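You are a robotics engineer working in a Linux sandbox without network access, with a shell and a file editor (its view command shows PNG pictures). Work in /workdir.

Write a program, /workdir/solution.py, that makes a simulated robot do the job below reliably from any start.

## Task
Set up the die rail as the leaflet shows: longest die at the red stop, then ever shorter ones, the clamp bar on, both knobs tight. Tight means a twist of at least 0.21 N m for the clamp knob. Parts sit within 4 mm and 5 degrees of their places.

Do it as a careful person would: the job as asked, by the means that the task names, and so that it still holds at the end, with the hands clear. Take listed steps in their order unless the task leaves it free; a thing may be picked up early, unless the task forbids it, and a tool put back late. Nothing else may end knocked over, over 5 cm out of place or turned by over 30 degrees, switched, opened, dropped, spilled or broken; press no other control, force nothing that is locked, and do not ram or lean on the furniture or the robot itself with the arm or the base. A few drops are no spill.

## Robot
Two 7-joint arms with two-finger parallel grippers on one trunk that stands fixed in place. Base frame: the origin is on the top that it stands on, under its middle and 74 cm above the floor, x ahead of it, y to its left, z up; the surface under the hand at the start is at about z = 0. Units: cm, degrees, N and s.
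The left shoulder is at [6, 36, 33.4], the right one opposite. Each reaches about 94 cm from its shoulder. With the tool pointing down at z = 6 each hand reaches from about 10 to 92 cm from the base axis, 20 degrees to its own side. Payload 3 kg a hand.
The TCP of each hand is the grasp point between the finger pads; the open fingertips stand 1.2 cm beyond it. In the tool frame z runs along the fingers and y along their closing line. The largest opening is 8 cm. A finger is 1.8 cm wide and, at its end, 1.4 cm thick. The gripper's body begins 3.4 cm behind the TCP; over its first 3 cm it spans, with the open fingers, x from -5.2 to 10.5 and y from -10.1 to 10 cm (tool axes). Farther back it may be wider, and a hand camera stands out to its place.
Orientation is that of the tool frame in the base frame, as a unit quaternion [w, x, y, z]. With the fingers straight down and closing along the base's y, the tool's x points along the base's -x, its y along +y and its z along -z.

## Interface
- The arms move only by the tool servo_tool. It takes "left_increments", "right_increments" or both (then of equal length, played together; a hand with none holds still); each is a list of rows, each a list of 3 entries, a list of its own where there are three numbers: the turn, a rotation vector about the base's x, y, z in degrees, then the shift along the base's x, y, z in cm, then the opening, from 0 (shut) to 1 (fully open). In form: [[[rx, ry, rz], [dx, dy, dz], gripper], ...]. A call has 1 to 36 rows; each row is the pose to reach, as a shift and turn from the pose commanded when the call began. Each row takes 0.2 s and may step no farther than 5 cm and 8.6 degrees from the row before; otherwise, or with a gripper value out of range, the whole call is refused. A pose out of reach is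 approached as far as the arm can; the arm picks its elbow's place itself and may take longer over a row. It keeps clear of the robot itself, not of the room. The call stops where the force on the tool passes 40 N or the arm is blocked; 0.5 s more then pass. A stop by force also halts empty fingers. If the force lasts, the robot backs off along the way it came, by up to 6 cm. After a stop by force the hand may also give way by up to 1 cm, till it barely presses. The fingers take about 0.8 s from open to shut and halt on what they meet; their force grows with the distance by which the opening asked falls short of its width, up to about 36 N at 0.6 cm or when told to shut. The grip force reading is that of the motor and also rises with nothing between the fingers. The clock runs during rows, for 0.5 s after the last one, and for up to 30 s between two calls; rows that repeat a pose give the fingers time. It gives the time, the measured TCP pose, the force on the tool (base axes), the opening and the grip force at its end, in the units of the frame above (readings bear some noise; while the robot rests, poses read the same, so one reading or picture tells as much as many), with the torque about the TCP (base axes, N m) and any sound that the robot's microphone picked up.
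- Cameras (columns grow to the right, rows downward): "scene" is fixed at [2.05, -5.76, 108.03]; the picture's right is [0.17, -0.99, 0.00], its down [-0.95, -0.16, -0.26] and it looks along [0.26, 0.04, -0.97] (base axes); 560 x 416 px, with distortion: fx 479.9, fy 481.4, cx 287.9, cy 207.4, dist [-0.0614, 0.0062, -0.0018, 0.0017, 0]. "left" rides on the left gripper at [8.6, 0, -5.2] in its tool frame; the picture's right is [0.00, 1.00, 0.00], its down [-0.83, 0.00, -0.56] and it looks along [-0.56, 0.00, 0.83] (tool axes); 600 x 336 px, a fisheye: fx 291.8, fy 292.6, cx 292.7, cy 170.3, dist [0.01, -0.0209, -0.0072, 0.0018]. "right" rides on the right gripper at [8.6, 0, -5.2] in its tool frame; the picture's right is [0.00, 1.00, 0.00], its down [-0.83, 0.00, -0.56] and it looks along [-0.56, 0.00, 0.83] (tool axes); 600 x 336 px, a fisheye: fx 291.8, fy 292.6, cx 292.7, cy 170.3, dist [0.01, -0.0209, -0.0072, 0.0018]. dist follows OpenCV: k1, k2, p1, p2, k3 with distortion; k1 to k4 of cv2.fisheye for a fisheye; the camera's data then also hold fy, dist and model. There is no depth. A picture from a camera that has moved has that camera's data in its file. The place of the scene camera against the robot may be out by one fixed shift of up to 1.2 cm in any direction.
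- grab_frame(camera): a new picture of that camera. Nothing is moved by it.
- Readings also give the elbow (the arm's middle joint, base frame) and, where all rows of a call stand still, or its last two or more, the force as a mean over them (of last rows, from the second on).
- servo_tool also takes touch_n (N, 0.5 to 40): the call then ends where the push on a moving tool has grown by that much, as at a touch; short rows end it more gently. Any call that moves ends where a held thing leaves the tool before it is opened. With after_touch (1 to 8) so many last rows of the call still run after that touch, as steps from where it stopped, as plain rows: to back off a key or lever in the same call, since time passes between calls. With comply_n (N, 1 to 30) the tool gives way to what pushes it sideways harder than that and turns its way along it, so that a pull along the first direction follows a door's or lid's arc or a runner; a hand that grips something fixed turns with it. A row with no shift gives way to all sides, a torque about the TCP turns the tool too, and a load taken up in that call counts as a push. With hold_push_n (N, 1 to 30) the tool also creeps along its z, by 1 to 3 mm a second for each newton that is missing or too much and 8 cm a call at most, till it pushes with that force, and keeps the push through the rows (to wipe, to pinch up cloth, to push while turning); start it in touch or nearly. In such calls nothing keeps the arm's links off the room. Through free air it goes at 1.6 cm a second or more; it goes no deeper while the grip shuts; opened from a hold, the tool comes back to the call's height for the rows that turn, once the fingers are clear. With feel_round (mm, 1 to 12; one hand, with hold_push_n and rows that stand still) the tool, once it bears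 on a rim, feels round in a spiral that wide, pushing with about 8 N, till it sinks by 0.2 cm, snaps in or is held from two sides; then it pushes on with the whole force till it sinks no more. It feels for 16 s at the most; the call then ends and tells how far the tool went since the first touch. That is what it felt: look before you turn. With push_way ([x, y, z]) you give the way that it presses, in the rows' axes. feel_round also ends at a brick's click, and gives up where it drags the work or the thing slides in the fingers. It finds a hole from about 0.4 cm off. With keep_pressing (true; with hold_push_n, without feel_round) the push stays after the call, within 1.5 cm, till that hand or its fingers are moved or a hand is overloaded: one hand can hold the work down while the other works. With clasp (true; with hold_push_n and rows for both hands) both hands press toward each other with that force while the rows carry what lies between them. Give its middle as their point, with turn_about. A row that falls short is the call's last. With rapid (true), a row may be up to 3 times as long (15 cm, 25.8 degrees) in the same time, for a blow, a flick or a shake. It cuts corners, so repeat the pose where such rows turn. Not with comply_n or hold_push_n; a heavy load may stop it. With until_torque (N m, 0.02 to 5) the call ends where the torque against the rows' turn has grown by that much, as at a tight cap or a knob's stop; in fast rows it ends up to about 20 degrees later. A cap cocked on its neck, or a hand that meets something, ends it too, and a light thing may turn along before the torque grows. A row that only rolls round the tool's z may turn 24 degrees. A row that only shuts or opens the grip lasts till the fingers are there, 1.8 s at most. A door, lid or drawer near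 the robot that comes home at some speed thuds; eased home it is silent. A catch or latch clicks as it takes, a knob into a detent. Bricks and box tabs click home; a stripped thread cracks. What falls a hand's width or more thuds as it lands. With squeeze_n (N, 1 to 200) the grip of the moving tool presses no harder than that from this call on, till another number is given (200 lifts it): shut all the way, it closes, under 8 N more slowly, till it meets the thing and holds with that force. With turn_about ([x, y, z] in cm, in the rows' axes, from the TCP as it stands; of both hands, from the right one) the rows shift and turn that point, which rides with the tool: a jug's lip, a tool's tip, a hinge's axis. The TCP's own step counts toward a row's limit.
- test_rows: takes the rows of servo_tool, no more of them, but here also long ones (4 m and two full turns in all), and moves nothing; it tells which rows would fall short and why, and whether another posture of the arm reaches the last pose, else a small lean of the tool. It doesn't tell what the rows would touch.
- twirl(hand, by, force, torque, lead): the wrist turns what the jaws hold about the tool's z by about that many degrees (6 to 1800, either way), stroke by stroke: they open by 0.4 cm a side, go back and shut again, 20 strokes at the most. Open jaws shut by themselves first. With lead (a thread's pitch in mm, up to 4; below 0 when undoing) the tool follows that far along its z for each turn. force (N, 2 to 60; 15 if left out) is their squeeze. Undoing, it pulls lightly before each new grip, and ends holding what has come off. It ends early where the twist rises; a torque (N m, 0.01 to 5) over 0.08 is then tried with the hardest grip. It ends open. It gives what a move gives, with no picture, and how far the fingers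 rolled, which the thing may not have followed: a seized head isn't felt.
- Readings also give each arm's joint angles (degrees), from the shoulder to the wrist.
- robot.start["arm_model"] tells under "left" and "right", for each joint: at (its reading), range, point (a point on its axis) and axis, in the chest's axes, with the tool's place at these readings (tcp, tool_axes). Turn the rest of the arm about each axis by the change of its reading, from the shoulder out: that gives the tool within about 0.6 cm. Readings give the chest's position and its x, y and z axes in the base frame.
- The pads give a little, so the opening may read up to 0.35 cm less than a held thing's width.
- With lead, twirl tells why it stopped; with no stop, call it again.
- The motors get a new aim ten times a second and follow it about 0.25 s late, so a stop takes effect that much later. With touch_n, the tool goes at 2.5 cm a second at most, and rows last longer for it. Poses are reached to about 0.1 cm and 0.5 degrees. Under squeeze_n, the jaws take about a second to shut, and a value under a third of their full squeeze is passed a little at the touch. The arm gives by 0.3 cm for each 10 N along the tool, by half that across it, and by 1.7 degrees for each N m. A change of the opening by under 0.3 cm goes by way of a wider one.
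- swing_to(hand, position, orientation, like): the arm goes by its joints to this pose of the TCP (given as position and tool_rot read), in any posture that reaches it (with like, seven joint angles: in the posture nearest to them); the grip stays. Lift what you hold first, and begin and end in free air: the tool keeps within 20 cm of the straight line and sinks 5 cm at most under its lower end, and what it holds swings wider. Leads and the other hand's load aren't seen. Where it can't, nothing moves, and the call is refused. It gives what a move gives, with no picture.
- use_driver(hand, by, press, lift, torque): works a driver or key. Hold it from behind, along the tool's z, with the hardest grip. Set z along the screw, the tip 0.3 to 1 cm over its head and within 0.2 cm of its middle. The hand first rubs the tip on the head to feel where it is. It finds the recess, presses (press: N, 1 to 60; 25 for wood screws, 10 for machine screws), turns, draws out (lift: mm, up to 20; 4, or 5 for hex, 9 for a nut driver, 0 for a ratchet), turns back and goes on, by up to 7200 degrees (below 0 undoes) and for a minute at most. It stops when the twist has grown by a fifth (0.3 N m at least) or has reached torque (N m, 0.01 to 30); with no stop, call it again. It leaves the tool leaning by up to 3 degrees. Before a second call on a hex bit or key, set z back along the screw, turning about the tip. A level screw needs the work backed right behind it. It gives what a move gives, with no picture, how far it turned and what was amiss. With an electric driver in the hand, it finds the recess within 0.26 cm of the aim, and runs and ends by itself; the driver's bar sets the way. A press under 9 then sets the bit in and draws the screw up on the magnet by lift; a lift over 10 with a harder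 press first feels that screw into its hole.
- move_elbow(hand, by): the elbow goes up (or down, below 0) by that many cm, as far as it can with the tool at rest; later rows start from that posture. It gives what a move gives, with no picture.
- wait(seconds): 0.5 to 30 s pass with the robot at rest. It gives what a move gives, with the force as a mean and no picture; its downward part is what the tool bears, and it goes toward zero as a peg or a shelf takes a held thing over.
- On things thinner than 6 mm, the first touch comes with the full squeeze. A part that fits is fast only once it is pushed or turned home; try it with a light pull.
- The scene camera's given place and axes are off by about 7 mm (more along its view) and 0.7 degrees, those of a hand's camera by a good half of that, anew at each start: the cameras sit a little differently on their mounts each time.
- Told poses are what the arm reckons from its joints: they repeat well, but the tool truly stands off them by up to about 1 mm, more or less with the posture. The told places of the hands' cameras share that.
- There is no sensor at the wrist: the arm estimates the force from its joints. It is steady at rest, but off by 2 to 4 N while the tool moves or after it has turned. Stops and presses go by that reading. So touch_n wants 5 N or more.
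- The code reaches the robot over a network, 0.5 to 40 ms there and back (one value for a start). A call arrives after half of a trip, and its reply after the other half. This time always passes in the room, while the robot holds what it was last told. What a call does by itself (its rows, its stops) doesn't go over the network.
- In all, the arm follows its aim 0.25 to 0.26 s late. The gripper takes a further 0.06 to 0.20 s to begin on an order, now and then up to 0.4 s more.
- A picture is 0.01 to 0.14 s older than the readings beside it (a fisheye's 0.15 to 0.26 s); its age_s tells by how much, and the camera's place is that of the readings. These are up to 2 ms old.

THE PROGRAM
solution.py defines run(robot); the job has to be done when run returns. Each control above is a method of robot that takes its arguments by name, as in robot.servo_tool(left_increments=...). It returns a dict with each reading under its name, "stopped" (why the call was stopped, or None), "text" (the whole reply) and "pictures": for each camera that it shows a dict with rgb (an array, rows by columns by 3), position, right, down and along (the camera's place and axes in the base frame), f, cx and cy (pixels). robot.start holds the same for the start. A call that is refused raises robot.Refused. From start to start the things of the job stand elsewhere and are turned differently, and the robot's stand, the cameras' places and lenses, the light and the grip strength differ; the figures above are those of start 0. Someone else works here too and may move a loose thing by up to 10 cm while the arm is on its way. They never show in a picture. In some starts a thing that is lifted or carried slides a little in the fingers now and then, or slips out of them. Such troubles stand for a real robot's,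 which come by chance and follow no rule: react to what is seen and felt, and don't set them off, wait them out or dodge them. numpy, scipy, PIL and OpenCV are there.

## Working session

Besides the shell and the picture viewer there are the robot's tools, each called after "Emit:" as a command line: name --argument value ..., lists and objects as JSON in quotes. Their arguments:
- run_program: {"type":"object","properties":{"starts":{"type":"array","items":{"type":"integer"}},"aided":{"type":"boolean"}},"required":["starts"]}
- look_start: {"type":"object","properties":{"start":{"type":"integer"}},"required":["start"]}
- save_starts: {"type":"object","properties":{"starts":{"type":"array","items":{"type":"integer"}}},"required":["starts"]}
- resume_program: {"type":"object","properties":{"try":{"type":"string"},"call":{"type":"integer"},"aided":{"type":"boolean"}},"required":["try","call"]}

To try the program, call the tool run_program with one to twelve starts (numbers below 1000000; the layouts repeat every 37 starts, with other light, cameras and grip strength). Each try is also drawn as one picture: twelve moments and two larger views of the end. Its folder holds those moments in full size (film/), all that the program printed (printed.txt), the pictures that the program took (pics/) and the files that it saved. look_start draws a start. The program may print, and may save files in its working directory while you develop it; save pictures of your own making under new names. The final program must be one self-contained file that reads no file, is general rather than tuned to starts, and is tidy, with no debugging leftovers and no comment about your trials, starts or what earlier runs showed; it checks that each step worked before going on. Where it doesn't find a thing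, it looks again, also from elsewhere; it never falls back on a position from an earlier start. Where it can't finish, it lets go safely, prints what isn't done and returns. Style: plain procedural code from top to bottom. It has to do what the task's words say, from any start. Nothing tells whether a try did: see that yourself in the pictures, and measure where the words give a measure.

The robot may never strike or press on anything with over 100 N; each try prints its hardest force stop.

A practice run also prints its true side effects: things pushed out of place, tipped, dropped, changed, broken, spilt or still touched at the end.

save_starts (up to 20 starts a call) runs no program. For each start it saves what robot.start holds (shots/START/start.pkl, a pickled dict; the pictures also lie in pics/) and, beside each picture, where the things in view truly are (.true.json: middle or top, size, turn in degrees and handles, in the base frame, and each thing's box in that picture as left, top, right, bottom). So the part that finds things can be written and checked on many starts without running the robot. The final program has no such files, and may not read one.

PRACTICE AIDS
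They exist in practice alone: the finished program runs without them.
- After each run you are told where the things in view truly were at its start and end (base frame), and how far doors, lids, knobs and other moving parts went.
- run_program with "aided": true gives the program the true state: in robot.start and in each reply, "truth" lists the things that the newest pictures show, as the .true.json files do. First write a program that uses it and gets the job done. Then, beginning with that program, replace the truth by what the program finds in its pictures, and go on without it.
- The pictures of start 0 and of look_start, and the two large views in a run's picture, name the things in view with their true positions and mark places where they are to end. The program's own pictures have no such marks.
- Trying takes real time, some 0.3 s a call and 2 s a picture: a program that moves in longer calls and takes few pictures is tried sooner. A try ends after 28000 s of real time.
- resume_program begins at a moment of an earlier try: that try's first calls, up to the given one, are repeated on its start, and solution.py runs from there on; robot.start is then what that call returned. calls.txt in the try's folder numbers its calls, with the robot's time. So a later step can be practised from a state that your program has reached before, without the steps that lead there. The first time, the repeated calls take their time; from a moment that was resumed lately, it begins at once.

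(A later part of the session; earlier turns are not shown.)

```bash
cd /workdir && cat src/p6_choose.py src/p7_carry.py src/p8_job.py
```

```text
# ---------------------------------------------------------------- choosing grips and places

FREE_HEIGHT, LEAST_GAP, STEEPEST = 11.0, 0.55, 76
PAD_MIDDLE, PAD_HALF = 0.3, 0.9


def pad_pose(point, yaw, lean):
    """The tool with the middle of its pads at a point, leaning about its closing line."""
    return shift(*point) @ turn("z", yaw) @ turn("y", lean) @ DOWN @ shift(z=-PAD_MIDDLE)


def grips(thing):
    """Ways to hold a thing, the best first: the tool's pose in its frame, the width there and a cost."""
    ways = []
    if thing["kind"] == "die":
        half = thing["length"] / 2
        far = 0.55 if half < 1.6 else half - 1
        for height, lean, yaw in itertools.product((3.9, 4.5), range(-110, 111, 10), (0, 180)):
            cost = (lean / 30) ** 2 + (height - 3.9)
            for along in (0, far, -far):
                ways.append((pad_pose((along, 0, height), yaw, lean), DIE_BODY, cost + abs(along)))
            for across in (0, 0.5, -0.5):
                ways.append((pad_pose((0, across, height), yaw + 90, lean), 2 * half, cost + abs(across) + half / 2))
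        for lean, yaw in itertools.product(range(-165, 181, 15), (0, 180)):  # these only serve to shift it
            ways.append((pad_pose((0, 0, 2.3), yaw + 90, lean), 2 * half, 18))
            for along in (0, far, -far):
                ways.append((pad_pose((along, 0, 1.6), yaw, lean), DIE_SHOULDERS, 19 + abs(along)))
                ways.append((turn("x", 90) @ pad_pose((along, 2.6, 0), yaw, lean), DIE_HEIGHT, 19 + abs(along)))
    elif thing["kind"] == "bar":
        for along, lean, yaw in itertools.product(np.arange(-9, 9.1, 1.5), range(-30, 31, 10), (90, -90)):
            height = 0.2 + PAD_HALF * (np.cos(np.radians(lean)) + np.sin(np.radians(abs(lean))))
            ways.append((pad_pose((0, along, height), yaw, lean), BAR_WIDTH, (lean / 15) ** 2 + (along / 1.5) ** 2))
    else:
        for lean, yaw in itertools.product(range(-165, 181, 15), range(0, 360, 30)):
            height = 1.75 if abs(lean) < 100 else 1.0
            ways.append((pad_pose((0, 0, height), yaw, lean), KNOB_WIDTH, min(abs(lean) / 5, 6 + abs(lean) / 60)))
    own = obstacles([{**thing, "pose": np.eye(4)}], [])
    ways = [{"pose": pose, "width": width, "cost": cost} for pose, width, cost in ways
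            if cloud_gap(carry(pose, HAND_BODY), own) > 0.4]
    return sorted(ways, key=lambda grip: grip["cost"])


def lean_of(pose):
    return np.degrees(np.arccos(np.clip(-pose[2, 2], -1, 1)))


def stance(hand, thing, grip, margins, solid, roll=0):
    """How a hand comes down on a thing where it rests, with room to roll on by so much; None if it can't."""
    pose = thing["pose"] @ grip["pose"]
    if lean_of(pose) > STEEPEST or abs(pose[2, 1]) > 0.3:
        return None
    openings = [min(grip["width"] + margin, 8) for margin in margins]
    gaps = np.minimum([hand_gap(pose, opening, solid) for opening in openings], hand_gap(pose, grip["width"], solid))
    if max(gaps) < LEAST_GAP:
        return None
    choice = int(np.argmax(np.minimum(gaps, 1.2)))
    above = shift(z=max(FREE_HEIGHT - lowest(thing), 4)) @ pose
    if min(hand_gap(shift(z=4) @ pose, openings[choice], solid) + 2, hand_gap(above, openings[choice], solid)) < 2.5:
        return None
    posture, cost = best_posture(hand, [above] + [pose @ turn("z", by) for by in range(0, roll + 1, 40)], solid)
    if cost > 12 + 4 * state["setbacks"]:
        return None
    cost += 4 * max(0, 1.2 - gaps[choice]) + choice + state["random"].uniform(0, state["setbacks"])
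    return {"hand": hand, "grip": grip, "place": thing["pose"], "opening": openings[choice],
            "posture": posture, "cost": cost}


def pick_ups(thing, ways, solid, enough=40):
    """Some ways to pick a thing up, the best first."""
    found = []
    for grip in ways:
        found += [pick for hand in HANDS if (pick := stance(hand, thing, grip, (2.6, 1.3), solid))]
        if len(found) >= enough:
            break
    return sorted(found, key=lambda pick: pick["cost"] + pick["grip"]["cost"])


def plan_to_goal(thing, goal, things):
    """The best way to take a thing straight to its goal: a pick and a put, or None."""
    solid = obstacles(things)
    ways = [grip for grip in grips(thing) if grip["width"] == goal["width"] and lean_of(grip["pose"]) <= goal["lean"]]
    best = (np.inf, None)
    for pick in pick_ups(thing, ways, solid):
        cost = pick["cost"] + pick["grip"]["cost"]
        if cost > best[0]:
            break
        for place in goal["places"]:
            put = stance(pick["hand"], {**thing, "pose": place}, pick["grip"], (1.0,), solid, goal["roll"])
            if put and cost + put["cost"] < best[0]:
                best = (cost + put["cost"], (pick, put))
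    return best[1]


def free_spots(thing, things):
    """Spots on the table with room round them: in turns near the thing and handy for both arms."""
    spots = GRID[::6, ::6][on_table(GRID[::6, ::6], 8)]
    room = box_gaps(spots + (0, 0, 0.5), obstacles(things)).min(1)
    spots, room = spots[room > 5], room[room > 5]
    stretch = np.array([((norm(spots[:, :2] - SHOULDER[hand][:2], axis=1) - 46) / 8) ** 2 for hand in HANDS])
    costs = np.array([stretch.min(0) + norm(spots - centre(thing), axis=1) / 15, stretch.max(0) / 4])
    costs += np.clip(11 - room, 0, None) / 2 + state["random"].uniform(0, 0.5 * state["setbacks"], len(spots))
    found = []
    while len(found) < 12 and np.isfinite(costs).any():
        found.append(spots[costs[len(found) % 2].argmin()])
        costs[:, norm(spots - found[-1], axis=1) < 6] = np.inf
    return found


def plan_to_table(thing, things, useful, rest, picks=None):
    """A pick and a put that take a thing to a free spot, where it rests turned so and useful(thing) holds."""
    solid = obstacles(things)
    if picks is None:
        rested = resting(thing, rest, 0, 0)["pose"]
        ways = [grip for grip in grips(thing) if lean_of(rested @ grip["pose"]) < STEEPEST
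                and hand_gap(rested @ grip["pose"], grip["width"], obstacles([], [])) > LEAST_GAP]
        picks = pick_ups(thing, ways, solid, 16)[:6]
    for spot in free_spots(thing, things) if picks else []:
        plans = []
        for yaw in range(0, 360, 30):
            there = resting(thing, turn("z", yaw) @ rest, *spot[:2])
            outer = carry(there["pose"], box_surface(boxes(thing), 1.5))
            if cloud_gap(outer, solid) > 2 and on_table(outer, 3).all():
                plans += [(pick, put) for pick in picks
                          if (put := stance(pick["hand"], there, pick["grip"], (1.6,), solid))]
        plans.sort(key=lambda plan: plan[0]["cost"] + plan[0]["grip"]["cost"] + plan[1]["cost"])
        for pick, put in plans[:3]:
            if useful({**thing, "pose": put["place"]}):
                return pick, put
    return None


def as_it_lies(thing):
    """The turn of a thing as it would rest on the table."""
    return turn("z", heading(thing["pose"][:, 0])) if upright(thing) else frame(thing["pose"][:3, :3])


def plan_towards(thing, goal, things, moves=3):
    """The first of some moves that take a thing to its goal: a pick, a put and whether that is the goal."""
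    plan = plan_to_goal(thing, goal, things) if upright(thing) else None
    if plan:
        return (*plan, True)
    steps = [(np.eye(4), 1)]
    if not upright(thing):
        steps += [(rest, 2) for rest in [as_it_lies(thing)] + list(RESTS[thing["kind"]].values())[1:]]
    for rest, more in steps:
        if more < moves:
            plan = plan_to_table(thing, things, lambda there: plan_towards(there, goal, things, more), rest)
            if plan:
                return (*plan, False)
    return None


def plan_away(other, point):
    """A move that takes a loose thing well away from a point, or None."""
    plan = plan_to_table(other, all_but(other), lambda there: norm(centre(there) - point) > 18, as_it_lies(other))
    return plan and (other, *plan, False)


def plan_next_move(thing, goal):
    """What to carry next so that a thing gets to its goal: that thing, or a loose one that is in the way."""
    loose = [other for kind in RESTS for other in things_of(kind) if other is not thing]
    at_goal = carry(goal["places"][0], box_surface(boxes(thing), 1))
    for other in loose:
        if cloud_gap(at_goal, obstacles([other], [])) < 1 and (move := plan_away(other, at_goal[0])):
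            return move
    move = plan_towards(thing, goal, all_but(thing))
    if move:
        return (thing, *move)
    near = sorted(loose, key=lambda other: box_gaps(centre(thing), obstacles([other], [])).min())[:3]
    for blocking in itertools.chain(*[itertools.combinations(near, count) for count in (1, 2, 3)]):
        if plan_towards(thing, goal, all_but(thing, *blocking)):
            for other in blocking:
                if move := plan_away(other, centre(thing)):
                    return move
    raise Setback(f"no way to take hold of the {name(thing)}")


# ---------------------------------------------------------------- picking up and putting down

def rise(hands, height):
    glide({hand: shift(z=height) @ pose_of(hand) for hand in hands})


def rise_clear(hands):
    """Lift hands straight up until they, and what they hold, may swing freely."""
    targets = {}
    for hand in hands:
        pose, held = pose_of(hand), state["held"][hand]
        low = carry(pose, np.concatenate([HAND_BODY, finger_points(opening_of(hand))]))[:, 2].min()
        if held:
            low = min(low, lowest({**held, "pose": pose @ held["in_hand"]}))
        if low < FREE_HEIGHT - 0.5:
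            targets[hand] = shift(z=FREE_HEIGHT - low) @ pose
    if targets:
        glide(targets)


def grips_width(hand, width):
    return -0.4 < opening_of(hand) - width < 0.25


def still_held(hand):
    thing = state["held"][hand]
    if not grips_width(hand, thing["width"]):
        raise Setback(f"the {name(thing)} has slipped")


def close_on(thing, hands, width):
    openings = {hand: state["grip"][hand] for hand in hands}
    set_grip(dict.fromkeys(hands, 0))
    if not all(grips_width(hand, width) for hand in hands):
        set_grip(openings)
        raise Setback(f"the fingers missed the {name(thing)}")
    state["held"].update(dict.fromkeys(hands, thing))
    thing.update(width=width, pick=None)


def let_go(hands, opening):
    set_grip(dict.fromkeys(hands, opening))
    state["held"].update(dict.fromkeys(hands))


def in_fingers(hand, target, grip):
    """The pose of a thing in a hand that was aimed at a target; the fingers centre it between them."""
    x, _, z = (inv(pose_of(hand)) @ target)[:3, 3]
    return shift(x, 0, z) @ inv(grip)


def reach_for(thing, pick):
    """Bring open fingers round a thing, after a close look at it; returns the pose that was aimed at."""
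    hand = pick["hand"]
    park(OTHER[hand])
    set_grip({hand: pick["opening"]})
    swing(hand, pick["posture"])
    view = take_view(hand)
    if thing["kind"] != "knob" or upright(thing):
        locate(thing, view)
    if thing["kind"] == "die":
        check_length(thing, view)
    target = thing["pose"] @ pick["grip"]["pose"]
    if hand_gap(target, pick["opening"], obstacles(all_but(thing))) < LEAST_GAP - 0.3:
        raise Setback(f"there is no room round the {name(thing)}")
    glide({hand: shift(z=min(6.5, pose_of(hand)[2, 3] - target[2, 3])) @ target})
    feel({hand: target}, 0.5, 9)
    if norm((pose_of(hand) - target)[:3, 3]) > 0.35:
        shun(hand, pick["posture"])
        raise Setback(f"the hand met something above the {name(thing)}")
    return target


def pick_up(thing, pick):
    hand, grip = pick["hand"], pick["grip"]
    target = reach_for(thing, pick)
    close_on(thing, [hand], grip["width"])
    thing.update(in_hand=in_fingers(hand, target, grip["pose"]), pick=pick)
    glide({hand: shift(z=1.5) @ pose_of(hand)}, 0.5)
    still_held(hand)
    rise_clear([hand])
    still_held(hand)


def look_at_held(hand, place):
    """See how the held thing sits in the fingers and that it can still go to its place; returns the picture."""
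    thing = state["held"][hand]
    view = take_view(hand)
    still_held(hand)
    if not check_hold(hand, view):
        raise Setback(f"the {name(thing)} has turned in the fingers")
    if hand_gap(place @ inv(thing["in_hand"]), thing["width"] + 0.6, obstacles(all_but(thing))) < 0.15:
        raise Setback(f"the {name(thing)} has slid too far in the fingers")
    return view


def lower(hand, place, step, beyond, force=7):
    """Lower the held thing to a place until it touches; returns how far above that place it is then."""
    held = state["held"][hand]
    feel({hand: shift(z=-beyond) @ place @ inv(held["in_hand"])}, step, force)
    still_held(hand)
    return (pose_of(hand) @ held["in_hand"])[2, 3] - place[2, 3]


def leave(hand, opening):
    let_go([hand], opening)
    glide({hand: shift(z=3) @ pose_of(hand)}, 0.8)
    rise_clear([hand])


def put_down(thing, put, leeway=0.6):
    """Set the held thing down; it may touch down so much too high."""
    hand, place = put["hand"], put["place"]
    swing(hand, put["posture"])
    view = take_view(hand)
    still_held(hand)
    nominal = thing["in_hand"]
    check_hold(hand, view)
    if hand_gap(place @ inv(thing["in_hand"]), put["opening"], obstacles(all_but(thing))) < 0.1:
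        thing["in_hand"] = nominal
    glide({hand: shift(z=min(6, FREE_HEIGHT - lowest({**thing, "pose": place}))) @ place @ inv(thing["in_hand"])})
    lower(hand, shift(z=1) @ place, 0.5, 0, 10)
    if lower(hand, place, 0.15, 0.5) > leeway:
        raise Setback(f"the {name(thing)} met something on its way down")
    thing["pose"] = place
    thing.pop("slot", None)
    leave(hand, put["opening"])


def fetch(thing, goal):
    """Pick a thing up so that it can go to its goal, moving it or others first if need be; returns the put."""
    for _ in range(8):
        moved, pick, put, last = plan_next_move(thing, goal)
        note("plan", moved, pick, put, last)
        pick_up(moved, pick)
        if last:
            return put
        put_down(moved, put)
        if moved["kind"] == "knob" and not upright(moved):
            raise Setback("the knob may have rolled")
    raise Setback(f"the {name(thing)} can't be brought to the rail")


def make_safe():
    """Put down what is still held, at a free spot if that can be done, and lift the hands clear."""
    order("wait", seconds=1)
    holding = [hand for hand in HANDS if state["held"][hand] and opening_of(hand) > 0.4]
    state["held"].update({hand: None for hand in HANDS if hand not in holding})
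    if holding:
        thing = state["held"][holding[0]]
        pick, thing["pick"], thing["width"] = thing["pick"], None, opening_of(holding[0])
        plan = pick and plan_to_table(thing, all_but(thing), lambda there: True, as_it_lies(thing), [pick])
        if plan:
            rise_clear(holding)
            put_down(thing, plan[1], 2.5)
        else:
            feel({hand: shift(z=1.2 - pose_of(hand)[2, 3]) @ pose_of(hand) for hand in holding}, 0.5, 8)
            let_go(holding, min(thing["width"] + 1, 8))
    rise_clear(HANDS)


# ---------------------------------------------------------------- the job

MOST_SETBACKS = 16
FIRST_TURN, THREAD_LEAD, RUN_DOWN_TORQUE, FINAL_TORQUE = 240, 1.25, 0.3, 0.45


def die_goal(length):
    """A die's place in the slot, behind all longer ones."""
    along = STOP_Y - sum(other for other in DIE_LENGTHS if other > length) - length / 2
    return {"width": DIE_BODY, "lean": 31, "roll": 0,
            "places": [state["rail"]["pose"] @ shift(0, along, SEAT_Z) @ turn("z", yaw) for yaw in (90, -90)]}


def fit_die(die):
    """Lower a die into the slot a little short of its place, and push it home."""
    put = fetch(die, die_goal(die["length"]))
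    hand, seat = put["hand"], inv(state["rail"]["pose"]) @ put["place"]
    last = die["length"] == DIE_LENGTHS[-1]

    def tool(back, up):
        return rail @ shift(0, -back, up) @ seat @ inv(die["in_hand"])

    swing(hand, put["posture"])
    for _ in range(3):
        rail = rail_seen(look_at_held(hand, put["place"]))
        glide({hand: tool(0.6, 6)})
        if not feel({hand: tool(0.6, 3)}, 0.5, 9):
            rail, back = rail_seen(look_at_held(hand, put["place"])), 0.4
            if last:  # its gap is so narrow that it has to find its neighbour by touch first
                feel({hand: tool(-0.25, 3)}, 0.06, 6)
                back = (inv(rail) @ (tool(0, 3) - pose_of(hand)))[1, 3] + 0.15
            glide({hand: tool(back, 3 if last else 1.8)}, 0.5, touch_n=12)
            above = lower(hand, rail @ shift(0, -back) @ seat, 0.2, 0.4)
            if above < 0.4:
                break
        still_held(hand)
        rise_clear([hand])
    else:
        raise Setback(f"the {name(die)} does not go into the slot")
    glide({hand: tool(back, above + 0.08)})
    feel({hand: tool(-0.4, above + 0.08)}, 0.08, 6)
    still_held(hand)
    die.update(pose=put["place"], slot=True)
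    leave(hand, put["opening"])
    if not sits(die, take_view(hand)):
        raise Setback(f"the {name(die)} is not at its place")
    die["fitted"] = True


def check_row():
    """Make sure that all dies still stand in their places."""
    row = sorted(things_of("die", True), key=lambda die: -die["length"])
    views = []
    for along in (5, -7):
        point = carry(state["rail"]["pose"], (0, along, 5))
        views += views_from(HANDS, [viewpoint(point, 21, yaw, -34) for yaw in (0, 20, -20)])
    for index, die in enumerate(row):
        if not any(sits(die, view) for view in nearest_views(views, centre(die), 2)):
            for later in row[index:]:
                later["fitted"] = False
            raise Setback(f"the {name(die)} has left its place")


def bar_goal():
    """The bar's resting place on top of the dies, where both hands can get at its ends."""
    return {"width": BAR_WIDTH, "lean": 31, "roll": 0,
            "places": [state["rail"]["pose"] @ shift(z=SEAT_Z + DIE_HEIGHT) @ turn("z", yaw) for yaw in (0, 180)]}


def make_room_for_bar(bar):
    """Slide the bar with the fingertips if the hand has no room to grip it near its middle."""
    solid = obstacles(all_but(bar))

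    def trouble(offset):
        plan = plan_to_goal({**bar, "pose": shift(*offset) @ bar["pose"]}, bar_goal(), all_but(bar))
        return plan[0]["grip"]["cost"] + plan[0]["cost"] + norm(offset) / 4 if plan else np.inf

    best = (trouble((0, 0, 0)) - 6, None)
    if best[0] < 2 or lowest(bar) > 0.1:
        return
    outer = carry(bar["pose"], box_surface(boxes(bar), 1))
    for offset in lattice((-8, -5, -3, 3, 5, 8), (0, -5, 5), [0]) @ bar["pose"][:3, :3].T:
        gaps = [cloud_gap(outer + share * offset, solid) for share in np.linspace(0, 1, 8)]
        if min(gaps) < min(gaps[0] - 0.2, 1.5) or not on_table(outer + offset, 3).all():
            continue
        cost = trouble(offset)
        for yaw, hand in itertools.product(range(0, 360, 90), HANDS) if cost < best[0] else ():
            touch = bar["pose"] @ pad_pose((0, 0, BAR_THICKNESS + PAD_HALF), yaw, 0)
            poses = [shift(z=FREE_HEIGHT) @ touch, touch, shift(*offset) @ touch]
            posture, more = best_posture(hand, poses, solid)
            if cost + more < best[0] and min(hand_gap(pose, 0, solid) for pose in poses) > LEAST_GAP:
                best = (cost + more, (hand, posture, inv(bar["pose"]) @ touch, offset))
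    if best[1]:
        hand, posture, touch, offset = best[1]
        note("slide", hand, offset.round(1))
        target = reach_for(bar, {"hand": hand, "posture": posture, "opening": 0, "grip": {"pose": touch}})
        rows = rows_to(hand, shift(*offset) @ target, int(norm(offset) * 4))
        order("servo_tool", **{hand + "_increments": rows}, hold_push_n=7)
        bar["pose"] = shift(*(pose_of(hand) - target)[:2, 3]) @ bar["pose"]
        rise_clear([hand])


def end_hold(hand, bar, other_joints):
    """How a hand best holds its end of the bar, both where that lies and on the studs: pose and posture."""
    side = 1 if hand == "left" else -1
    solid, seat = obstacles(all_but(bar)), state["rail"]["pose"] @ shift(STUD_X, 0, RIB_TOP)
    best = (np.inf, None, None)
    for yaw, lean in itertools.product((-90 * side, 90 * side), range(-45, 46, 15)):
        height = PAD_HALF * (np.cos(np.radians(lean)) + np.sin(np.radians(abs(lean)))) - 0.006 * abs(lean)
        hold = pad_pose((0, 16.3 * side, height), yaw, lean)
        poses = [shift(z=13 - lowest(bar)) @ bar["pose"] @ hold, bar["pose"] @ hold, seat @ hold]
        posture, cost = best_posture(hand, poses, solid, other_joints)
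        cost += abs(lean) / 6 + 3 * (yaw * side > 0) + 100 * max(0, 0.6 - hand_gap(poses[1], 4.4, solid))
        if cost < best[0] and hand_gap(poses[2], 4, solid) > LEAST_GAP:
            best = (cost, hold, posture)
    if best[1] is None:
        raise Setback(f"the {hand} hand can't reach its end of the bar")
    return best[1:]


def take_bar_ends(bar):
    """Grip both ends of the bar; returns its pose in each hand."""
    if bar["pose"][1, 1] < 0:
        bar["pose"] = bar["pose"] @ turn("z", 180)
    set_grip(dict.fromkeys(HANDS, 6 if lowest(bar) > STUD_TOP else 4.4))
    park("right")
    holds = {}
    for hand in HANDS:
        holds[hand], posture = end_hold(hand, bar, joints_of(OTHER[hand]))
        swing(hand, posture)
    targets = {}
    for hand in HANDS:
        locate(bar, take_view(hand))
        targets[hand] = bar["pose"] @ holds[hand]
    glide({hand: shift(z=2.5) @ targets[hand] for hand in HANDS})
    feel(targets, 0.4, 10)
    if any(pose_of(hand)[2, 3] > targets[hand][2, 3] + 0.3 for hand in HANDS):
        raise Setback("a hand met something at the end of the bar")
    close_on(bar, HANDS, BAR_WIDTH)
    return {hand: in_fingers(hand, targets[hand], holds[hand]) for hand in HANDS}


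def fit_bar(bar):
    """Lay the bar on the dies, then take it over the studs by its ends, where the fingers have room."""
    rail = state["rail"]["pose"]
    x, y, z = carry(inv(rail), centre(bar))
    if not (-4 < x < 1 and abs(y) < 1.5 and z > RAIL_TOP):
        make_room_for_bar(bar)
        put_down(bar, fetch(bar, bar_goal()))
    in_hand = take_bar_ends(bar)
    misses = {hand: np.zeros(3) for hand in HANDS}

    def tools(across, height):
        place = rail @ shift(STUD_X + across, 0, height)
        return {hand: shift(*misses[hand]) @ place @ inv(in_hand[hand]) for hand in HANDS}

    def check_hands():
        for hand in HANDS:
            still_held(hand)

    rise(HANDS, 7.6 - min(lowest(bar), 7))
    check_hands()
    glide(tools(-0.4, 7.6), 0.7)
    for _ in range(3):
        check_hands()
        feel(tools(-0.4, 6.3), 0.5, 10)
        glide(tools(0, 6.3), 0.2)
        for hand, side in zip(HANDS, (1, -1)):
            view = take_view(hand)
            check_hands()
            bar["in_hand"] = in_hand[hand]
            check_hold(hand, view, False)
            hole = carry(view["tool"] @ bar["in_hand"], (0, side * STUD_Y, 0))
            stud = carry(rail_seen(view), (STUD_X, side * STUD_Y, 6.3))
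            misses[hand] += stud - hole + view["tool"][:3, 3] - tools(0, 6.3)[hand][:3, 3]
            note("miss", hand, (stud - hole).round(2), misses[hand].round(2))
        misses["left"][1] = misses["right"][1] = (misses["left"][1] + misses["right"][1]) / 2
        glide(tools(0, 6.0), 0.2)
        feel(tools(0, RIB_TOP - 0.3), 0.15, 10)
        check_hands()
        if all(pose_of(hand)[2, 3] < target[2, 3] + 0.4 for hand, target in tools(0, RIB_TOP).items()):
            break
        glide(tools(0, 6.3), 0.4)
    else:
        raise Setback("the bar does not go over the studs")
    let_go(HANDS, 4)
    bar["pose"] = rail @ shift(STUD_X, 0, RIB_TOP)
    rise_clear(HANDS)
    if not all(sits(bar, take_view(hand)) for hand in HANDS):
        raise Setback("the bar is not at its place")
    bar["fitted"] = True


def knob_goal(side):
    seat = state["rail"]["pose"] @ shift(STUD_X, side * STUD_Y, STUD_TOP)
    return {"width": KNOB_WIDTH, "lean": 1, "roll": FIRST_TURN,
            "places": [seat @ turn("z", yaw) for yaw in range(0, 360, 30)]}


def roll(hand, angle):
    """Turn the held knob clockwise about its axis while pressing it down lightly."""
    axis = (pose_of(hand) @ state["held"][hand]["in_hand"] - pose_of(hand))[:3, 3]
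    rows = [[[0, 0, -float(step)], [0, 0, 0], 0] for step in np.linspace(0, angle, abs(angle) // 8 + 1)[1:]]
    order("servo_tool", **{hand + "_increments": rows}, turn_about=axis.tolist(), hold_push_n=6)


def start_knob(knob, side):
    """Turn a knob onto its stud without letting go, and try with a light pull that the thread holds."""
    put = fetch(knob, knob_goal(side))
    hand, seat = put["hand"], inv(state["rail"]["pose"]) @ put["place"]
    for _ in range(3):
        swing(hand, put["posture"])
        rail = rail_seen(look_at_held(hand, put["place"]))
        feel({hand: rail @ shift(z=1.5) @ seat @ inv(knob["in_hand"])}, 0.7, 10)
        rail = rail_seen(look_at_held(hand, put["place"]))
        glide({hand: rail @ shift(z=0.5) @ seat @ inv(knob["in_hand"])}, 0.4)
        above = lower(hand, rail @ seat, 0.1, 0.6, 6)
        note("above", round(above, 2))
        if abs(above) < 0.4:
            roll(hand, FIRST_TURN)
            low = pose_of(hand)
            glide({hand: shift(z=0.9) @ low}, 0.1, touch_n=16)
            still_held(hand)
            note("pull", round(pose_of(hand)[2, 3] - low[2, 3], 2))
            if pose_of(hand)[2, 3] < low[2, 3] + 0.2:
                break
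        rise_clear([hand])
    else:
        raise Setback("the knob does not take on its stud")
    knob.update(pose=shift(z=-0.15) @ put["place"], fitted=True, side=side, tight=False)
    leave(hand, KNOB_WIDTH + 1.1)


def tighten(knob):
    """Run a knob down with a light grip, then finish it with a firm one."""
    ways = [grip for grip in grips(knob) if lean_of(grip["pose"]) < 1]
    solid = obstacles(all_but(knob))
    picks = [pick for grip in ways for hand in HANDS if (pick := stance(hand, knob, grip, (1.2,), solid, 120))]
    if not picks:
        raise Setback("no hand can reach the knob")
    pick = min(picks, key=lambda pick: pick["cost"] + norm(joints_of(pick["hand"]) - pick["posture"]) / 100)
    hand = pick["hand"]
    reach_for(knob, pick)
    for _ in range(4):
        stopped = order("twirl", hand=hand, by=1000, force=15, torque=RUN_DOWN_TORQUE, lead=THREAD_LEAD)
        if stopped:
            break
    knob["pose"] = shift(z=RIB_TOP + BAR_THICKNESS - STUD_TOP) @ knob_goal(knob["side"])["places"][0]
    stops = [order("twirl", hand=hand, by=120, force=40, torque=FINAL_TORQUE, lead=THREAD_LEAD) for _ in range(2)]
    leave(hand, KNOB_WIDTH + 1.1)
    if any("nothing" in (stop or "") for stop in stops):
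        knob["fitted"] = False
        raise Setback("the knob has come off")
    if not sits(knob, take_view(hand), 0.3) or "rose to the torque" not in (stops[-1] or ""):
        raise Setback("the knob is not tight yet")
    knob["tight"] = True


def work():
    """Do the steps of the leaflet that are still open, in their order."""
    while things_of("die"):
        fit_die(max(things_of("die"), key=lambda die: die["length"]))
    for bar in things_of("bar"):
        if lowest(bar) < RAIL_TOP:
            check_row()
        fit_bar(bar)
    for side in (1, -1):
        if side not in [knob["side"] for knob in things_of("knob", True)]:
            start_knob(max(things_of("knob"), key=lambda knob: side * centre(knob)[1]), side)
    for knob in things_of("knob", True)[::-1]:
        if not knob["tight"]:
            tighten(knob)


def open_steps():
    fitted = [die["length"] for die in things_of("die", True)]
    steps = [f"the {length * 10:.0f} mm die" for length in DIE_LENGTHS if length not in fitted]
    steps += [] if things_of("bar", True) else ["the clamp bar"]
    return steps + ["a tight knob"] * (2 - sum(knob["tight"] for knob in things_of("knob", True)))


def run(robot):
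    state.update(robot=robot, now=robot.start, rail=None, things=[], held=dict.fromkeys(HANDS),
                 grip=dict.fromkeys(HANDS, 8), mount={hand: np.zeros(6) for hand in HANDS},
                 shunned={hand: [] for hand in HANDS}, setbacks=0, random=np.random.default_rng(0))
    glide({hand: shift(z=max(0, 36 - pose_of(hand)[2, 3])) @ pose_of(hand) for hand in HANDS})
    finish()


def finish():
    while open_steps() and state["setbacks"] < MOST_SETBACKS:
        try:
            make_safe()
            take_stock()
            work()
        except Setback as setback:
            print(f"Trying again: {setback}.")
            state["setbacks"] += 1
    for _ in range(3):
        try:
            make_safe()
            for hand in HANDS:
                park(hand)
            break
        except Setback as setback:
            print(f"While clearing the hands: {setback}.")
    print("Not done: " + ", ".join(open_steps()) + "." if open_steps() else "The die rail is set up.")
```

```bash
cd /workdir && cat dev/dbg.py dev/ed.sh dev/ed.py dev/al.py dev/t23.py dev/t24.py dev/t5.py dev/res.py dev/e8.py
```

```text
# ---- development aids
import pickle, time, json, builtins
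LOG = open('log.txt', 'w')
def log(*a): builtins.print(*a, file=LOG, flush=True)
_order = order
def order(control, **a):
    t = time.time()
    try:
        r = _order(control, **a)
    except Setback as e:
        log('   !!', e, {k: np.round(v, 1).tolist() for k, v in a.items() if k in ('position', 'like')}); raise
    if state.get('verbose', True) and control not in ('grab_frame', 'test_rows'):
        hs = [h for h in HANDS if h + '_increments' in a or a.get('hand') == h]
        n = state['now']
        log('   .', control, round(n['time_s'], 1), {k: v for k, v in a.items() if 'incre' not in k and k not in ('position', 'orientation', 'like', 'hand', 'turn_about')} or '',
              *[f"{h[0]} {n[h+'_position']} F{n[h+'_force']} M{n[h+'_moment']} w{n[h+'_gripper_width']} J{np.round(n[h+'_joint angles']).astype(int).tolist()}" for h in hs], (r or '')[:60].replace('the force on the tool changed','TOUCH') if control != 'twirl' else r,
              *[l[:150] for l in n['text'].split('\n') if not l.startswith(('stopped', 'strokes', 'left', 'right', 'chest', 'time_s', 'truth', 'pictures'))])
    return r
def snap(hand, tag=''):
    order('grab_frame', camera=hand)
    state['n'] = state.get('n', 0) + 1
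    p = dict(state['now']['pictures'][hand]); p['rgb'] = cv2.imencode('.png', p['rgb'])[1]
    pickle.dump(dict(pic=p, hand=hand, now={k: v for k, v in state['now'].items() if k != 'pictures'}), open(f"s{state['n']:03d}{tag}.pkl", 'wb'))
_take_view = take_view
def take_view(hand):
    before = pose_of(hand); _order('wait', seconds=0.5); d = inv(before) @ pose_of(hand)
    snap(hand)
    v = read_picture(hand, state['now']['pictures'][hand]); v['n'] = state['n']
    return v
def bare():
    return {k: v for k, v in state.items() if k not in ('robot', 'now')}
def note(tag, *a):
    if tag in ('locate', 'hold', 'rail', 'seated', 'there'):
        thing, found, share, views = a
        d = found['pose'] @ inv(thing['pose']); c = centre(found)
        dc = c - centre(thing); rv = rotation_vector(d)
        if tag == 'hold': dc = dc @ views[0]['tool'][:3, :3]; rv = rv @ views[0]['tool'][:3, :3]
        T = [t for t in state['now'].get('truth') or [] if t['name'].endswith(thing['kind'])]
        tt = min(T, key=lambda t: norm(c - t['centre'])) if T else None
        log(tag, f"s{views[0]['n'] if views else 0}", name(thing), 'moved', dc.round(2), rv.round(1), 'merit', np.round(share, 2), 'at', c.round(2), round(heading(found['pose'][:, 0]), 1),
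            *(['| err', (c - tt['centre']).round(2), tt['yaw'], tt['tilt']] if tt else []))
        if views and tag not in ('rail', 'there'): pickle.dump(dict(tag=tag, thing=thing, found=found, state=bare(), views=[v['n'] for v in views]), open(f"f{views[0]['n']:03d}{tag}.pkl", 'wb'))
    elif tag == 'plan':
        th, pick, put, last = a; g = pick['grip']
        log('PLAN', name(th), pick['hand'], 'w', g['width'], 'open', pick['opening'], 'at', g['pose'][:3, 3].round(1), 'lean', round(lean_of(pick['place'] @ g['pose'])), round(lean_of(put['place'] @ g['pose'])), 'costs', round(pick['cost'], 1), round(put['cost'], 1), 'goal' if last else put['place'][:2, 3].round())
    elif tag == 'stock':
        pickle.dump(dict(state=bare()), open(f"f{state['n']:03d}stock.pkl", 'wb'))
        log('STOCK', {h: m.round(2).tolist() for h, m in state['mount'].items()})
        for t in state['things'] + a[0]: log('  ', name(t), round(t['pose'][2, 2], 2), t.get('slot', ''), centre(t).round(2), round(heading(t['pose'][:, 0]), 1), t.get('fitted', ''))
    else: log(tag.upper(), *a)
def print(*a):
    log('>>>', state['now']['time_s'], *a); builtins.print(round(state['now']['time_s']), *a)
    pickle.dump(dict(state=bare()), open(f"f{state.get('n', 0):03d}setback{state['setbacks']}.pkl", 'wb'))
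    log('    truth', *[f"{t['name'].replace(' millimetre die', '').replace('clamp ', '')}{t['centre']}y{t['yaw']:.0f}t{t['tilt']}" for t in state['now'].get('truth') or []])
_run = run
def run(robot):
    import traceback
    t = time.time()
    try: _run(robot)
    except Exception: log(traceback.format_exc()); builtins.print(traceback.format_exc()[-600:])
    log('real', round(time.time() - t), 'cpu', round(time.process_time()), 'robot', state['now']['time_s'])
#!/bin/bash
# usage: ed.sh < edits.py
(echo "import sys; sys.path.insert(0,'/workdir/dev'); from ed import *"; cat) | python3 -
def sub(p,a,b):
    p='/workdir/src/'+p; s=open(p).read(); assert s.count(a)==1,(p,a,s.count(a)); open(p,'w').write(s.replace(a,b))
def cut(p,a,b,new):
    p='/workdir/src/'+p; s=open(p).read(); i=s.index(a); j=s.index(b,i) if b else len(s); open(p,'w').write(s[:i]+new+s[j:])
from common import *
exec(parts('p0_head.py','p1_arm.py','p2_plan.py','p3_see.py','p4_find.py','p4x_fallen.py','p5_look.py','p6_choose.py','p7_carry.py','p8_job.py'))
np.set_printoptions(precision=2,suppress=True,linewidth=200)
def note(*a): pass
from al import *
def load(s):
    d=f'../runs/024_start{s}'; D=pickle.load(open(d+'/drops.pkl','rb')); S=snaps(d); state.clear(); state.update(D['state'])
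    def view(n):
        x=S[n-1]; state['now']=x['now']; v=read_picture(x['hand'],x['pic']); v['n']=n; return v
    return D,S,view
if __name__=='__main__':
    ims=[]
    for s,idx in ((21,(2,3)),(28,(0,4)),(25,(4,)),(30,(2,3))):
        D,S,view=load(s)
        T=[t for x in S[D['n'][0]:] for t in x['now']['truth']]
        for i in idx:
            kind,L,c,a,b=D['close'][i]; row=[]
            if kind=='knob': c={28:(34.1,-7.4,4.2),30:(23.6,5.3,1.3)}[s]; ns=[v['n'] for v in nearest_views([view(n) for n in range(D['n'][0]+1,len(S)+1)],np.array(c),4)]
            else: ns=range(a+1,b+1)
            for n in ns:
                v=view(n); u=project(v,np.array(c)); im=cv2.getRectSubPix(v['rgb'],(150,120),tuple(map(float,u)))
                row.append(cv2.resize(im[::-1,::-1,::-1],None,fx=1.7,fy=1.7,interpolation=cv2.INTER_CUBIC))
            while len(row)<4: row.append(row[0]*0)
            ims.append(np.hstack(row))
    cv2.imwrite('v.png',np.vstack(ims))
from t23 import *
import al
C=[]
def note(tag,*a):
    if tag=='dies': C.extend(sorted(a[0])[::-1][:9])
    if tag=='knobs': C.extend(sorted(a[0],key=lambda x:-x[1]-2*x[2])[:5])
al.note=note
def draw(v,t,c):
    im=v['rgb'].copy(); u=project(v,c); z=3
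    im=cv2.resize(cv2.getRectSubPix(im,(110,90),tuple(map(float,u))),None,fx=z,fy=z,interpolation=cv2.INTER_CUBIC).clip(0,255).astype(np.uint8)
    if t:
        for p in (visible_edges(v,t,[],60)[2]-u+(55,45))*z: cv2.circle(im,tuple(map(int,p)),1,(0,255,0),-1)
    return im[::-1,::-1,::-1]
KN={21:(28.6,-44.3,1.5),27:(60.7,-33.8,1.3),28:(34.1,-7.4,4.2),30:(23.6,5.3,1.3),9:(24.4,11.7,2.2),25:(15.9,-2.3,1.2)}
def case(s):
    D,S,view=load(s); state['table']=np.pad(state['table'],((144-len(state['table']),0),(0,0)),mode='edge'); 
    V=[view(n) for n in range(D['n'][0]+1,len(S)+1)]; state['table']=find_table(V[:D['n'][1]-D['n'][0]])
    known=[t for t in state['things'] if not t.get('dummy')]
    return D,S,V,known
if __name__=='__main__':
  ims=[]
  for s in eval(sys.argv[1]):
    D,S,V,known=case(s)
    for kind,L,c,a,b in D['close']:
        if c[2]<0 or kind not in sys.argv[2]: continue
        vs=[v for v in V if a<v['n']<=b]
        if kind=='knob': c=np.array(KN[s]); vs=nearest_views(V,c,5)
        th=dict(kind=kind,**({'length':L} if L else {})); C.clear(); t0=time.time()
        sp=c*(1,1,0)+(0.8,-0.7,0); im=[evidence(th,v,known) for v in vs]; f=fallen_knob(th,vs,im,sp) if kind=='knob' else fallen_die(th,vs,im,sp,known); m=f and filled(vs,im,f) or 0
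        T=[t for x in S[-30:] for t in x['now']['truth'] if norm(t['centre']-c)<0.5]
        print(s,name(th),c,len(vs),T and T[-1]['tilt'],'|',f and ((centre(f)-c),round(np.degrees(np.arccos(f['pose'][2,2])))),round(m,2),f'{time.time()-t0:.0f}s','|',*C,flush=True)
        ims.append(np.hstack([draw(v,f,c) for v in (vs*2)[:2]]))
        if kind=='knob': ims+=[np.hstack([draw({**v,'rgb':np.dstack([i*127+128]*3).astype(np.float32)},f,c) for v,i in list(zip(vs,im))[k:k+2]]) for k in (0,2)]
  while len(ims)%3: ims.append(ims[0]*0)
  cv2.imwrite(sys.argv[3],np.vstack([np.hstack(ims[i:i+3]) for i in range(0,len(ims),3)]))
from common import *
import tab
exec(parts('p0_head.py','p1_arm.py','p2_plan.py','p3_see.py','p4_find.py','p4x_fallen.py','p5_look.py','p6_choose.py','p7_carry.py','p8_job.py'))
def world(s,flip=0):
    K=[]
    for t in tab.things(s):
        n=t['name']; c=t['centre']; kind=n.split()[-1]
        if kind=='die':
            L=LEN[n.replace(' millimetre die','')]
            if t['tilt']==0: d=resting_die('foot',(c[0],c[1],t['yaw'],L),c[2]-2.6)
            elif t['tilt']>95: d=resting_die('side',(c[0],c[1],t['yaw']+flip-(90 if L==5 else 0),L))
            else: d=resting_die('end',(c[0],c[1],t['yaw']+flip,L))
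            K.append(d)
        elif kind=='leaflet':
            P=shift(c[0],c[1])@turn('z',t['yaw']+90)@shift(-9.7); K.append(dict(kind=kind,pose=P@turn('y',30)))
        elif kind=='knob': K.append(standing(kind,(c[0],c[1],t['yaw'])))
        else: K.append(standing(kind,(c[0],c[1],t['yaw']+90)))
    return K
RAIL={5:-20,19:-20,26:-20,29:-20,35:20}
def rail_of(s):
    P=pickle.load(open(f'/workdir/shots/{s}/start.pkl','rb'))['pictures']['scene']; im=P['rgb'].astype(float)
    red=((im[...,0]-im[...,1])/(im[...,0]+im[...,1]+12)>0.35).astype(np.uint8)
    n,lab,st,ce=cv2.connectedComponentsWithStats(red); out=[]
    for (u,v),a in zip(ce[1:],st[1:,4]):
        r=np.array(P['right'])*(u-P['cx'])/P['f']+np.array(P['down'])*(v-P['cy'])/P['f']+P['along']; p=P['position']+r*(4.3-P['position'][2])/r[2]
        if a>15 and 20<p[0]<37.5: out.append(p[:2]-(0.7,13.5))
    p=max(out,key=lambda p:p[1]); return (29 if p[0]<31 else 34, round(p[1]))
def desc(p): 
    g=p['grip']; T=p['place']@g['pose']
    return f"{p['hand'][0]} w{g['width']} at{g['pose'][:3,3].round(1).tolist()} lean{lean_of(T):.0f} c{p['cost']:.1f}"
out=[]
def note(tag,*a):
    if tag=='slide': out.append(f"slide {centre(things_of('bar')[0]).round()} {a}")
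    if tag=='plan':
        th,pick,put,last=a
        if not last or pick['cost']+put['cost']+pick['grip']['cost']>9: out.append(f"{name(th)}@{centre(th)[:2].round().tolist()}: {desc(pick)} -> {'goal' if last else put['place'][:2,3].round().tolist()} lean{lean_of(put['place']@put['grip']['pose']):.0f} c{put['cost']:.1f}")
def pick_up(t,p): pass
def put_down(t,p): t['pose']=p['place']
def fit_die(d):
    try: put_down(d,fetch(d,die_goal(d['length'])))
    except Setback as e: out.append(f'FAIL {e} {centre(d).round()}'); d['pose']=die_goal(d['length'])['places'][0]
    d['fitted']=True
def check_row(): pass
def reach_for(t,p): state['T']=t['pose']@p['grip']['pose']; return state['T']
def rows_to(h,T,n): state['T']=T
def order(*a,**k): pass
def pose_of(h): return state['T']
def rise_clear(h): pass
def fit_bar(b):
    try: make_room_for_bar(b); fetch(b,bar_goal())
    except Setback as e: out.append(f'FAIL {e} {centre(b).round()}')
    b.update(pose=state['rail']['pose']@shift(STUD_X,0,RIB_TOP),fitted=True)
def start_knob(k,side):
    try: fetch(k,knob_goal(side))
    except Setback as e: out.append(f'FAIL {e} {centre(k).round()}')
    k.update(pose=knob_goal(side)['places'][0],fitted=True,side=side,tight=True)
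def setup(s,flip=0):
    r=rail_of(s); rail=standing('rail',(*r,0)); K=world(s,flip)
    state.update(rail=rail,things=[rail]+K,random=np.random.default_rng(0),setbacks=0,shunned={h:[] for h in HANDS},table=np.minimum(np.minimum(72-GRID[...,0],GRID[...,0]-5),66-np.abs(GRID[...,1]-r[1])))
    if not things_of('bar'): state['things'].append(standing('bar',(19,r[1],0)))
    while len(things_of('knob'))<2: state['things'].append(standing('knob',(43,r[1]+len(things_of('knob'))*8,0)))
    return r
if __name__=='__main__':
  for s in eval(sys.argv[1]):
    r=setup(s,int(sys.argv[2]) if len(sys.argv)>2 else 0); t0=time.time(); out.clear(); work()
    print(s,r,f'{time.time()-t0:.0f}s'); [print('    ',o) for o in out]; sys.stdout.flush()
# usage: res.py state.pkl body.py  -> builds solution.py that resumes with that state
import sys,pickle,base64,zlib,subprocess
f=pickle.load(open(sys.argv[1],'rb')); st=f['state'] if 'state' in f else f
blob=base64.b64encode(zlib.compress(pickle.dumps(st))).decode()
open('/tmp/extra.py','w').write(f'''
import base64,zlib
def _run(robot):
    state.update(pickle.loads(zlib.decompress(base64.b64decode("{blob}"))))
    state.update(robot=robot, now=robot.start, n=100)
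    body()
'''+open(sys.argv[2]).read())
subprocess.run(['/workdir/build.sh','/tmp/extra.py'])

def _run(robot):
    rng = np.random.default_rng(int(abs(robot.start['left_position'][0] * 100)))
    state.update(robot=robot, now=robot.start, rail=None, things=[], held=dict.fromkeys(HANDS), grip=dict.fromkeys(HANDS, 8), mount={hand: np.zeros(6) for hand in HANDS},
                 shunned={hand: [] for hand in HANDS}, setbacks=0, random=np.random.default_rng(0))
    glide({hand: shift(z=max(0, 36 - pose_of(hand)[2, 3])) @ pose_of(hand) for hand in HANDS})
    take_stock()
    rail = state['rail']['pose']
    spots = [carry(h['pose'], (rng.uniform(-2, 2), rng.uniform(-8, 8), 0)) for h in things_of('holder')]
    spots += [carry(rail, (rng.uniform(-3.5, 1.5), y + rng.uniform(-3, 3), 0)) for y in (-11, 11)] + [carry(things_of('bar')[0]['pose'], (rng.uniform(-1, 1), rng.uniform(-8, 8), 0))]
    todo = [things_of('die')[i] for i in rng.permutation(7)]; todo.insert(rng.integers(0, 3), things_of('knob')[0])
    spots = [spots[i] for i in rng.permutation(len(spots))]
    dropped = []
    for thing in todo:
        if not spots: break
        if not upright(thing): continue
        try:
            solid = obstacles(all_but(thing)); spot = spots[0]; plan = None
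            for pick in pick_ups(thing, grips(thing), solid, 10)[:10]:
                for yaw in rng.permutation(12) * 30 + rng.uniform(0, 30):
                    P = shift(spot[0], spot[1], 11.5) @ turn('z', yaw) @ turn('y', rng.uniform(-8, 8)) @ turn('x', rng.uniform(-8, 8)) @ pick['grip']['pose']
                    posture, cost = best_posture(pick['hand'], [P], solid)
                    if cost < 5 and hand_gap(P, 8, solid) > 3: plan = pick, posture; break
                if plan: break
            if not plan: continue
            pick_up(thing, pick); hand = pick['hand']; swing(hand, posture); spots.pop(0)
            let_go([hand], 8); order('wait', seconds=1.5); take_view(hand)
            T = [t for t in state['now']['truth'] if t['name'].endswith(thing['kind']) and (thing['kind'] == 'knob' or LEN[t['name'].replace(' millimetre die', '')] == thing['length'])]
            c = np.array(min(T, key=lambda t: norm(t['centre'] - spot))['centre']) if T else spot + (0, 0, 3)
            log('DROP', name(thing), spot.round(1), T)
            dropped.append((thing['kind'], thing.get('length'), c)); state['things'] = all_but(thing) + [dict(kind='die', length=7., pose=shift(c[0], c[1], max(c[2] - 2, 0)), dummy=True)]
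        except Setback as e:
            log('setback', e); make_safe()
    state['setbacks'] = 1
    n0 = state['n']; survey(); n1 = state['n']
    for host in things_of('holder'):
        views_from(HANDS, [viewpoint(centre(host), 33, heading(host['pose'][:, 0]) + yaw, -50) for yaw in (0, 20, -20, 180, 160, 200)])
    for y in (-10, 10):
        views_from(HANDS, [viewpoint(carry(rail, (-1, y, 3)), 30, yaw, -55) for yaw in (0, 20, -20, 180, 160, 200)])
    n2 = state['n']; close = []
    for kind, L, c in dropped:
        a = state['n']
        for yaw in (0, 90, 180, 270):
            views_from(HANDS, [viewpoint(c + rng.uniform(-1, 1, 3), 25, yaw + d, lean) for d in (0, 25, -25) for lean in (-45, -30)])
        close.append((kind, L, c, a, state['n']))
    pickle.dump(dict(state=bare(), n=(n0, n1, n2), close=close), open('drops.pkl', 'wb'))
LEN={'seventy':7,'fifty':5,'forty':4,'thirty':3,'twenty five':2.5,'twenty':2,'fifteen':1.5}
```

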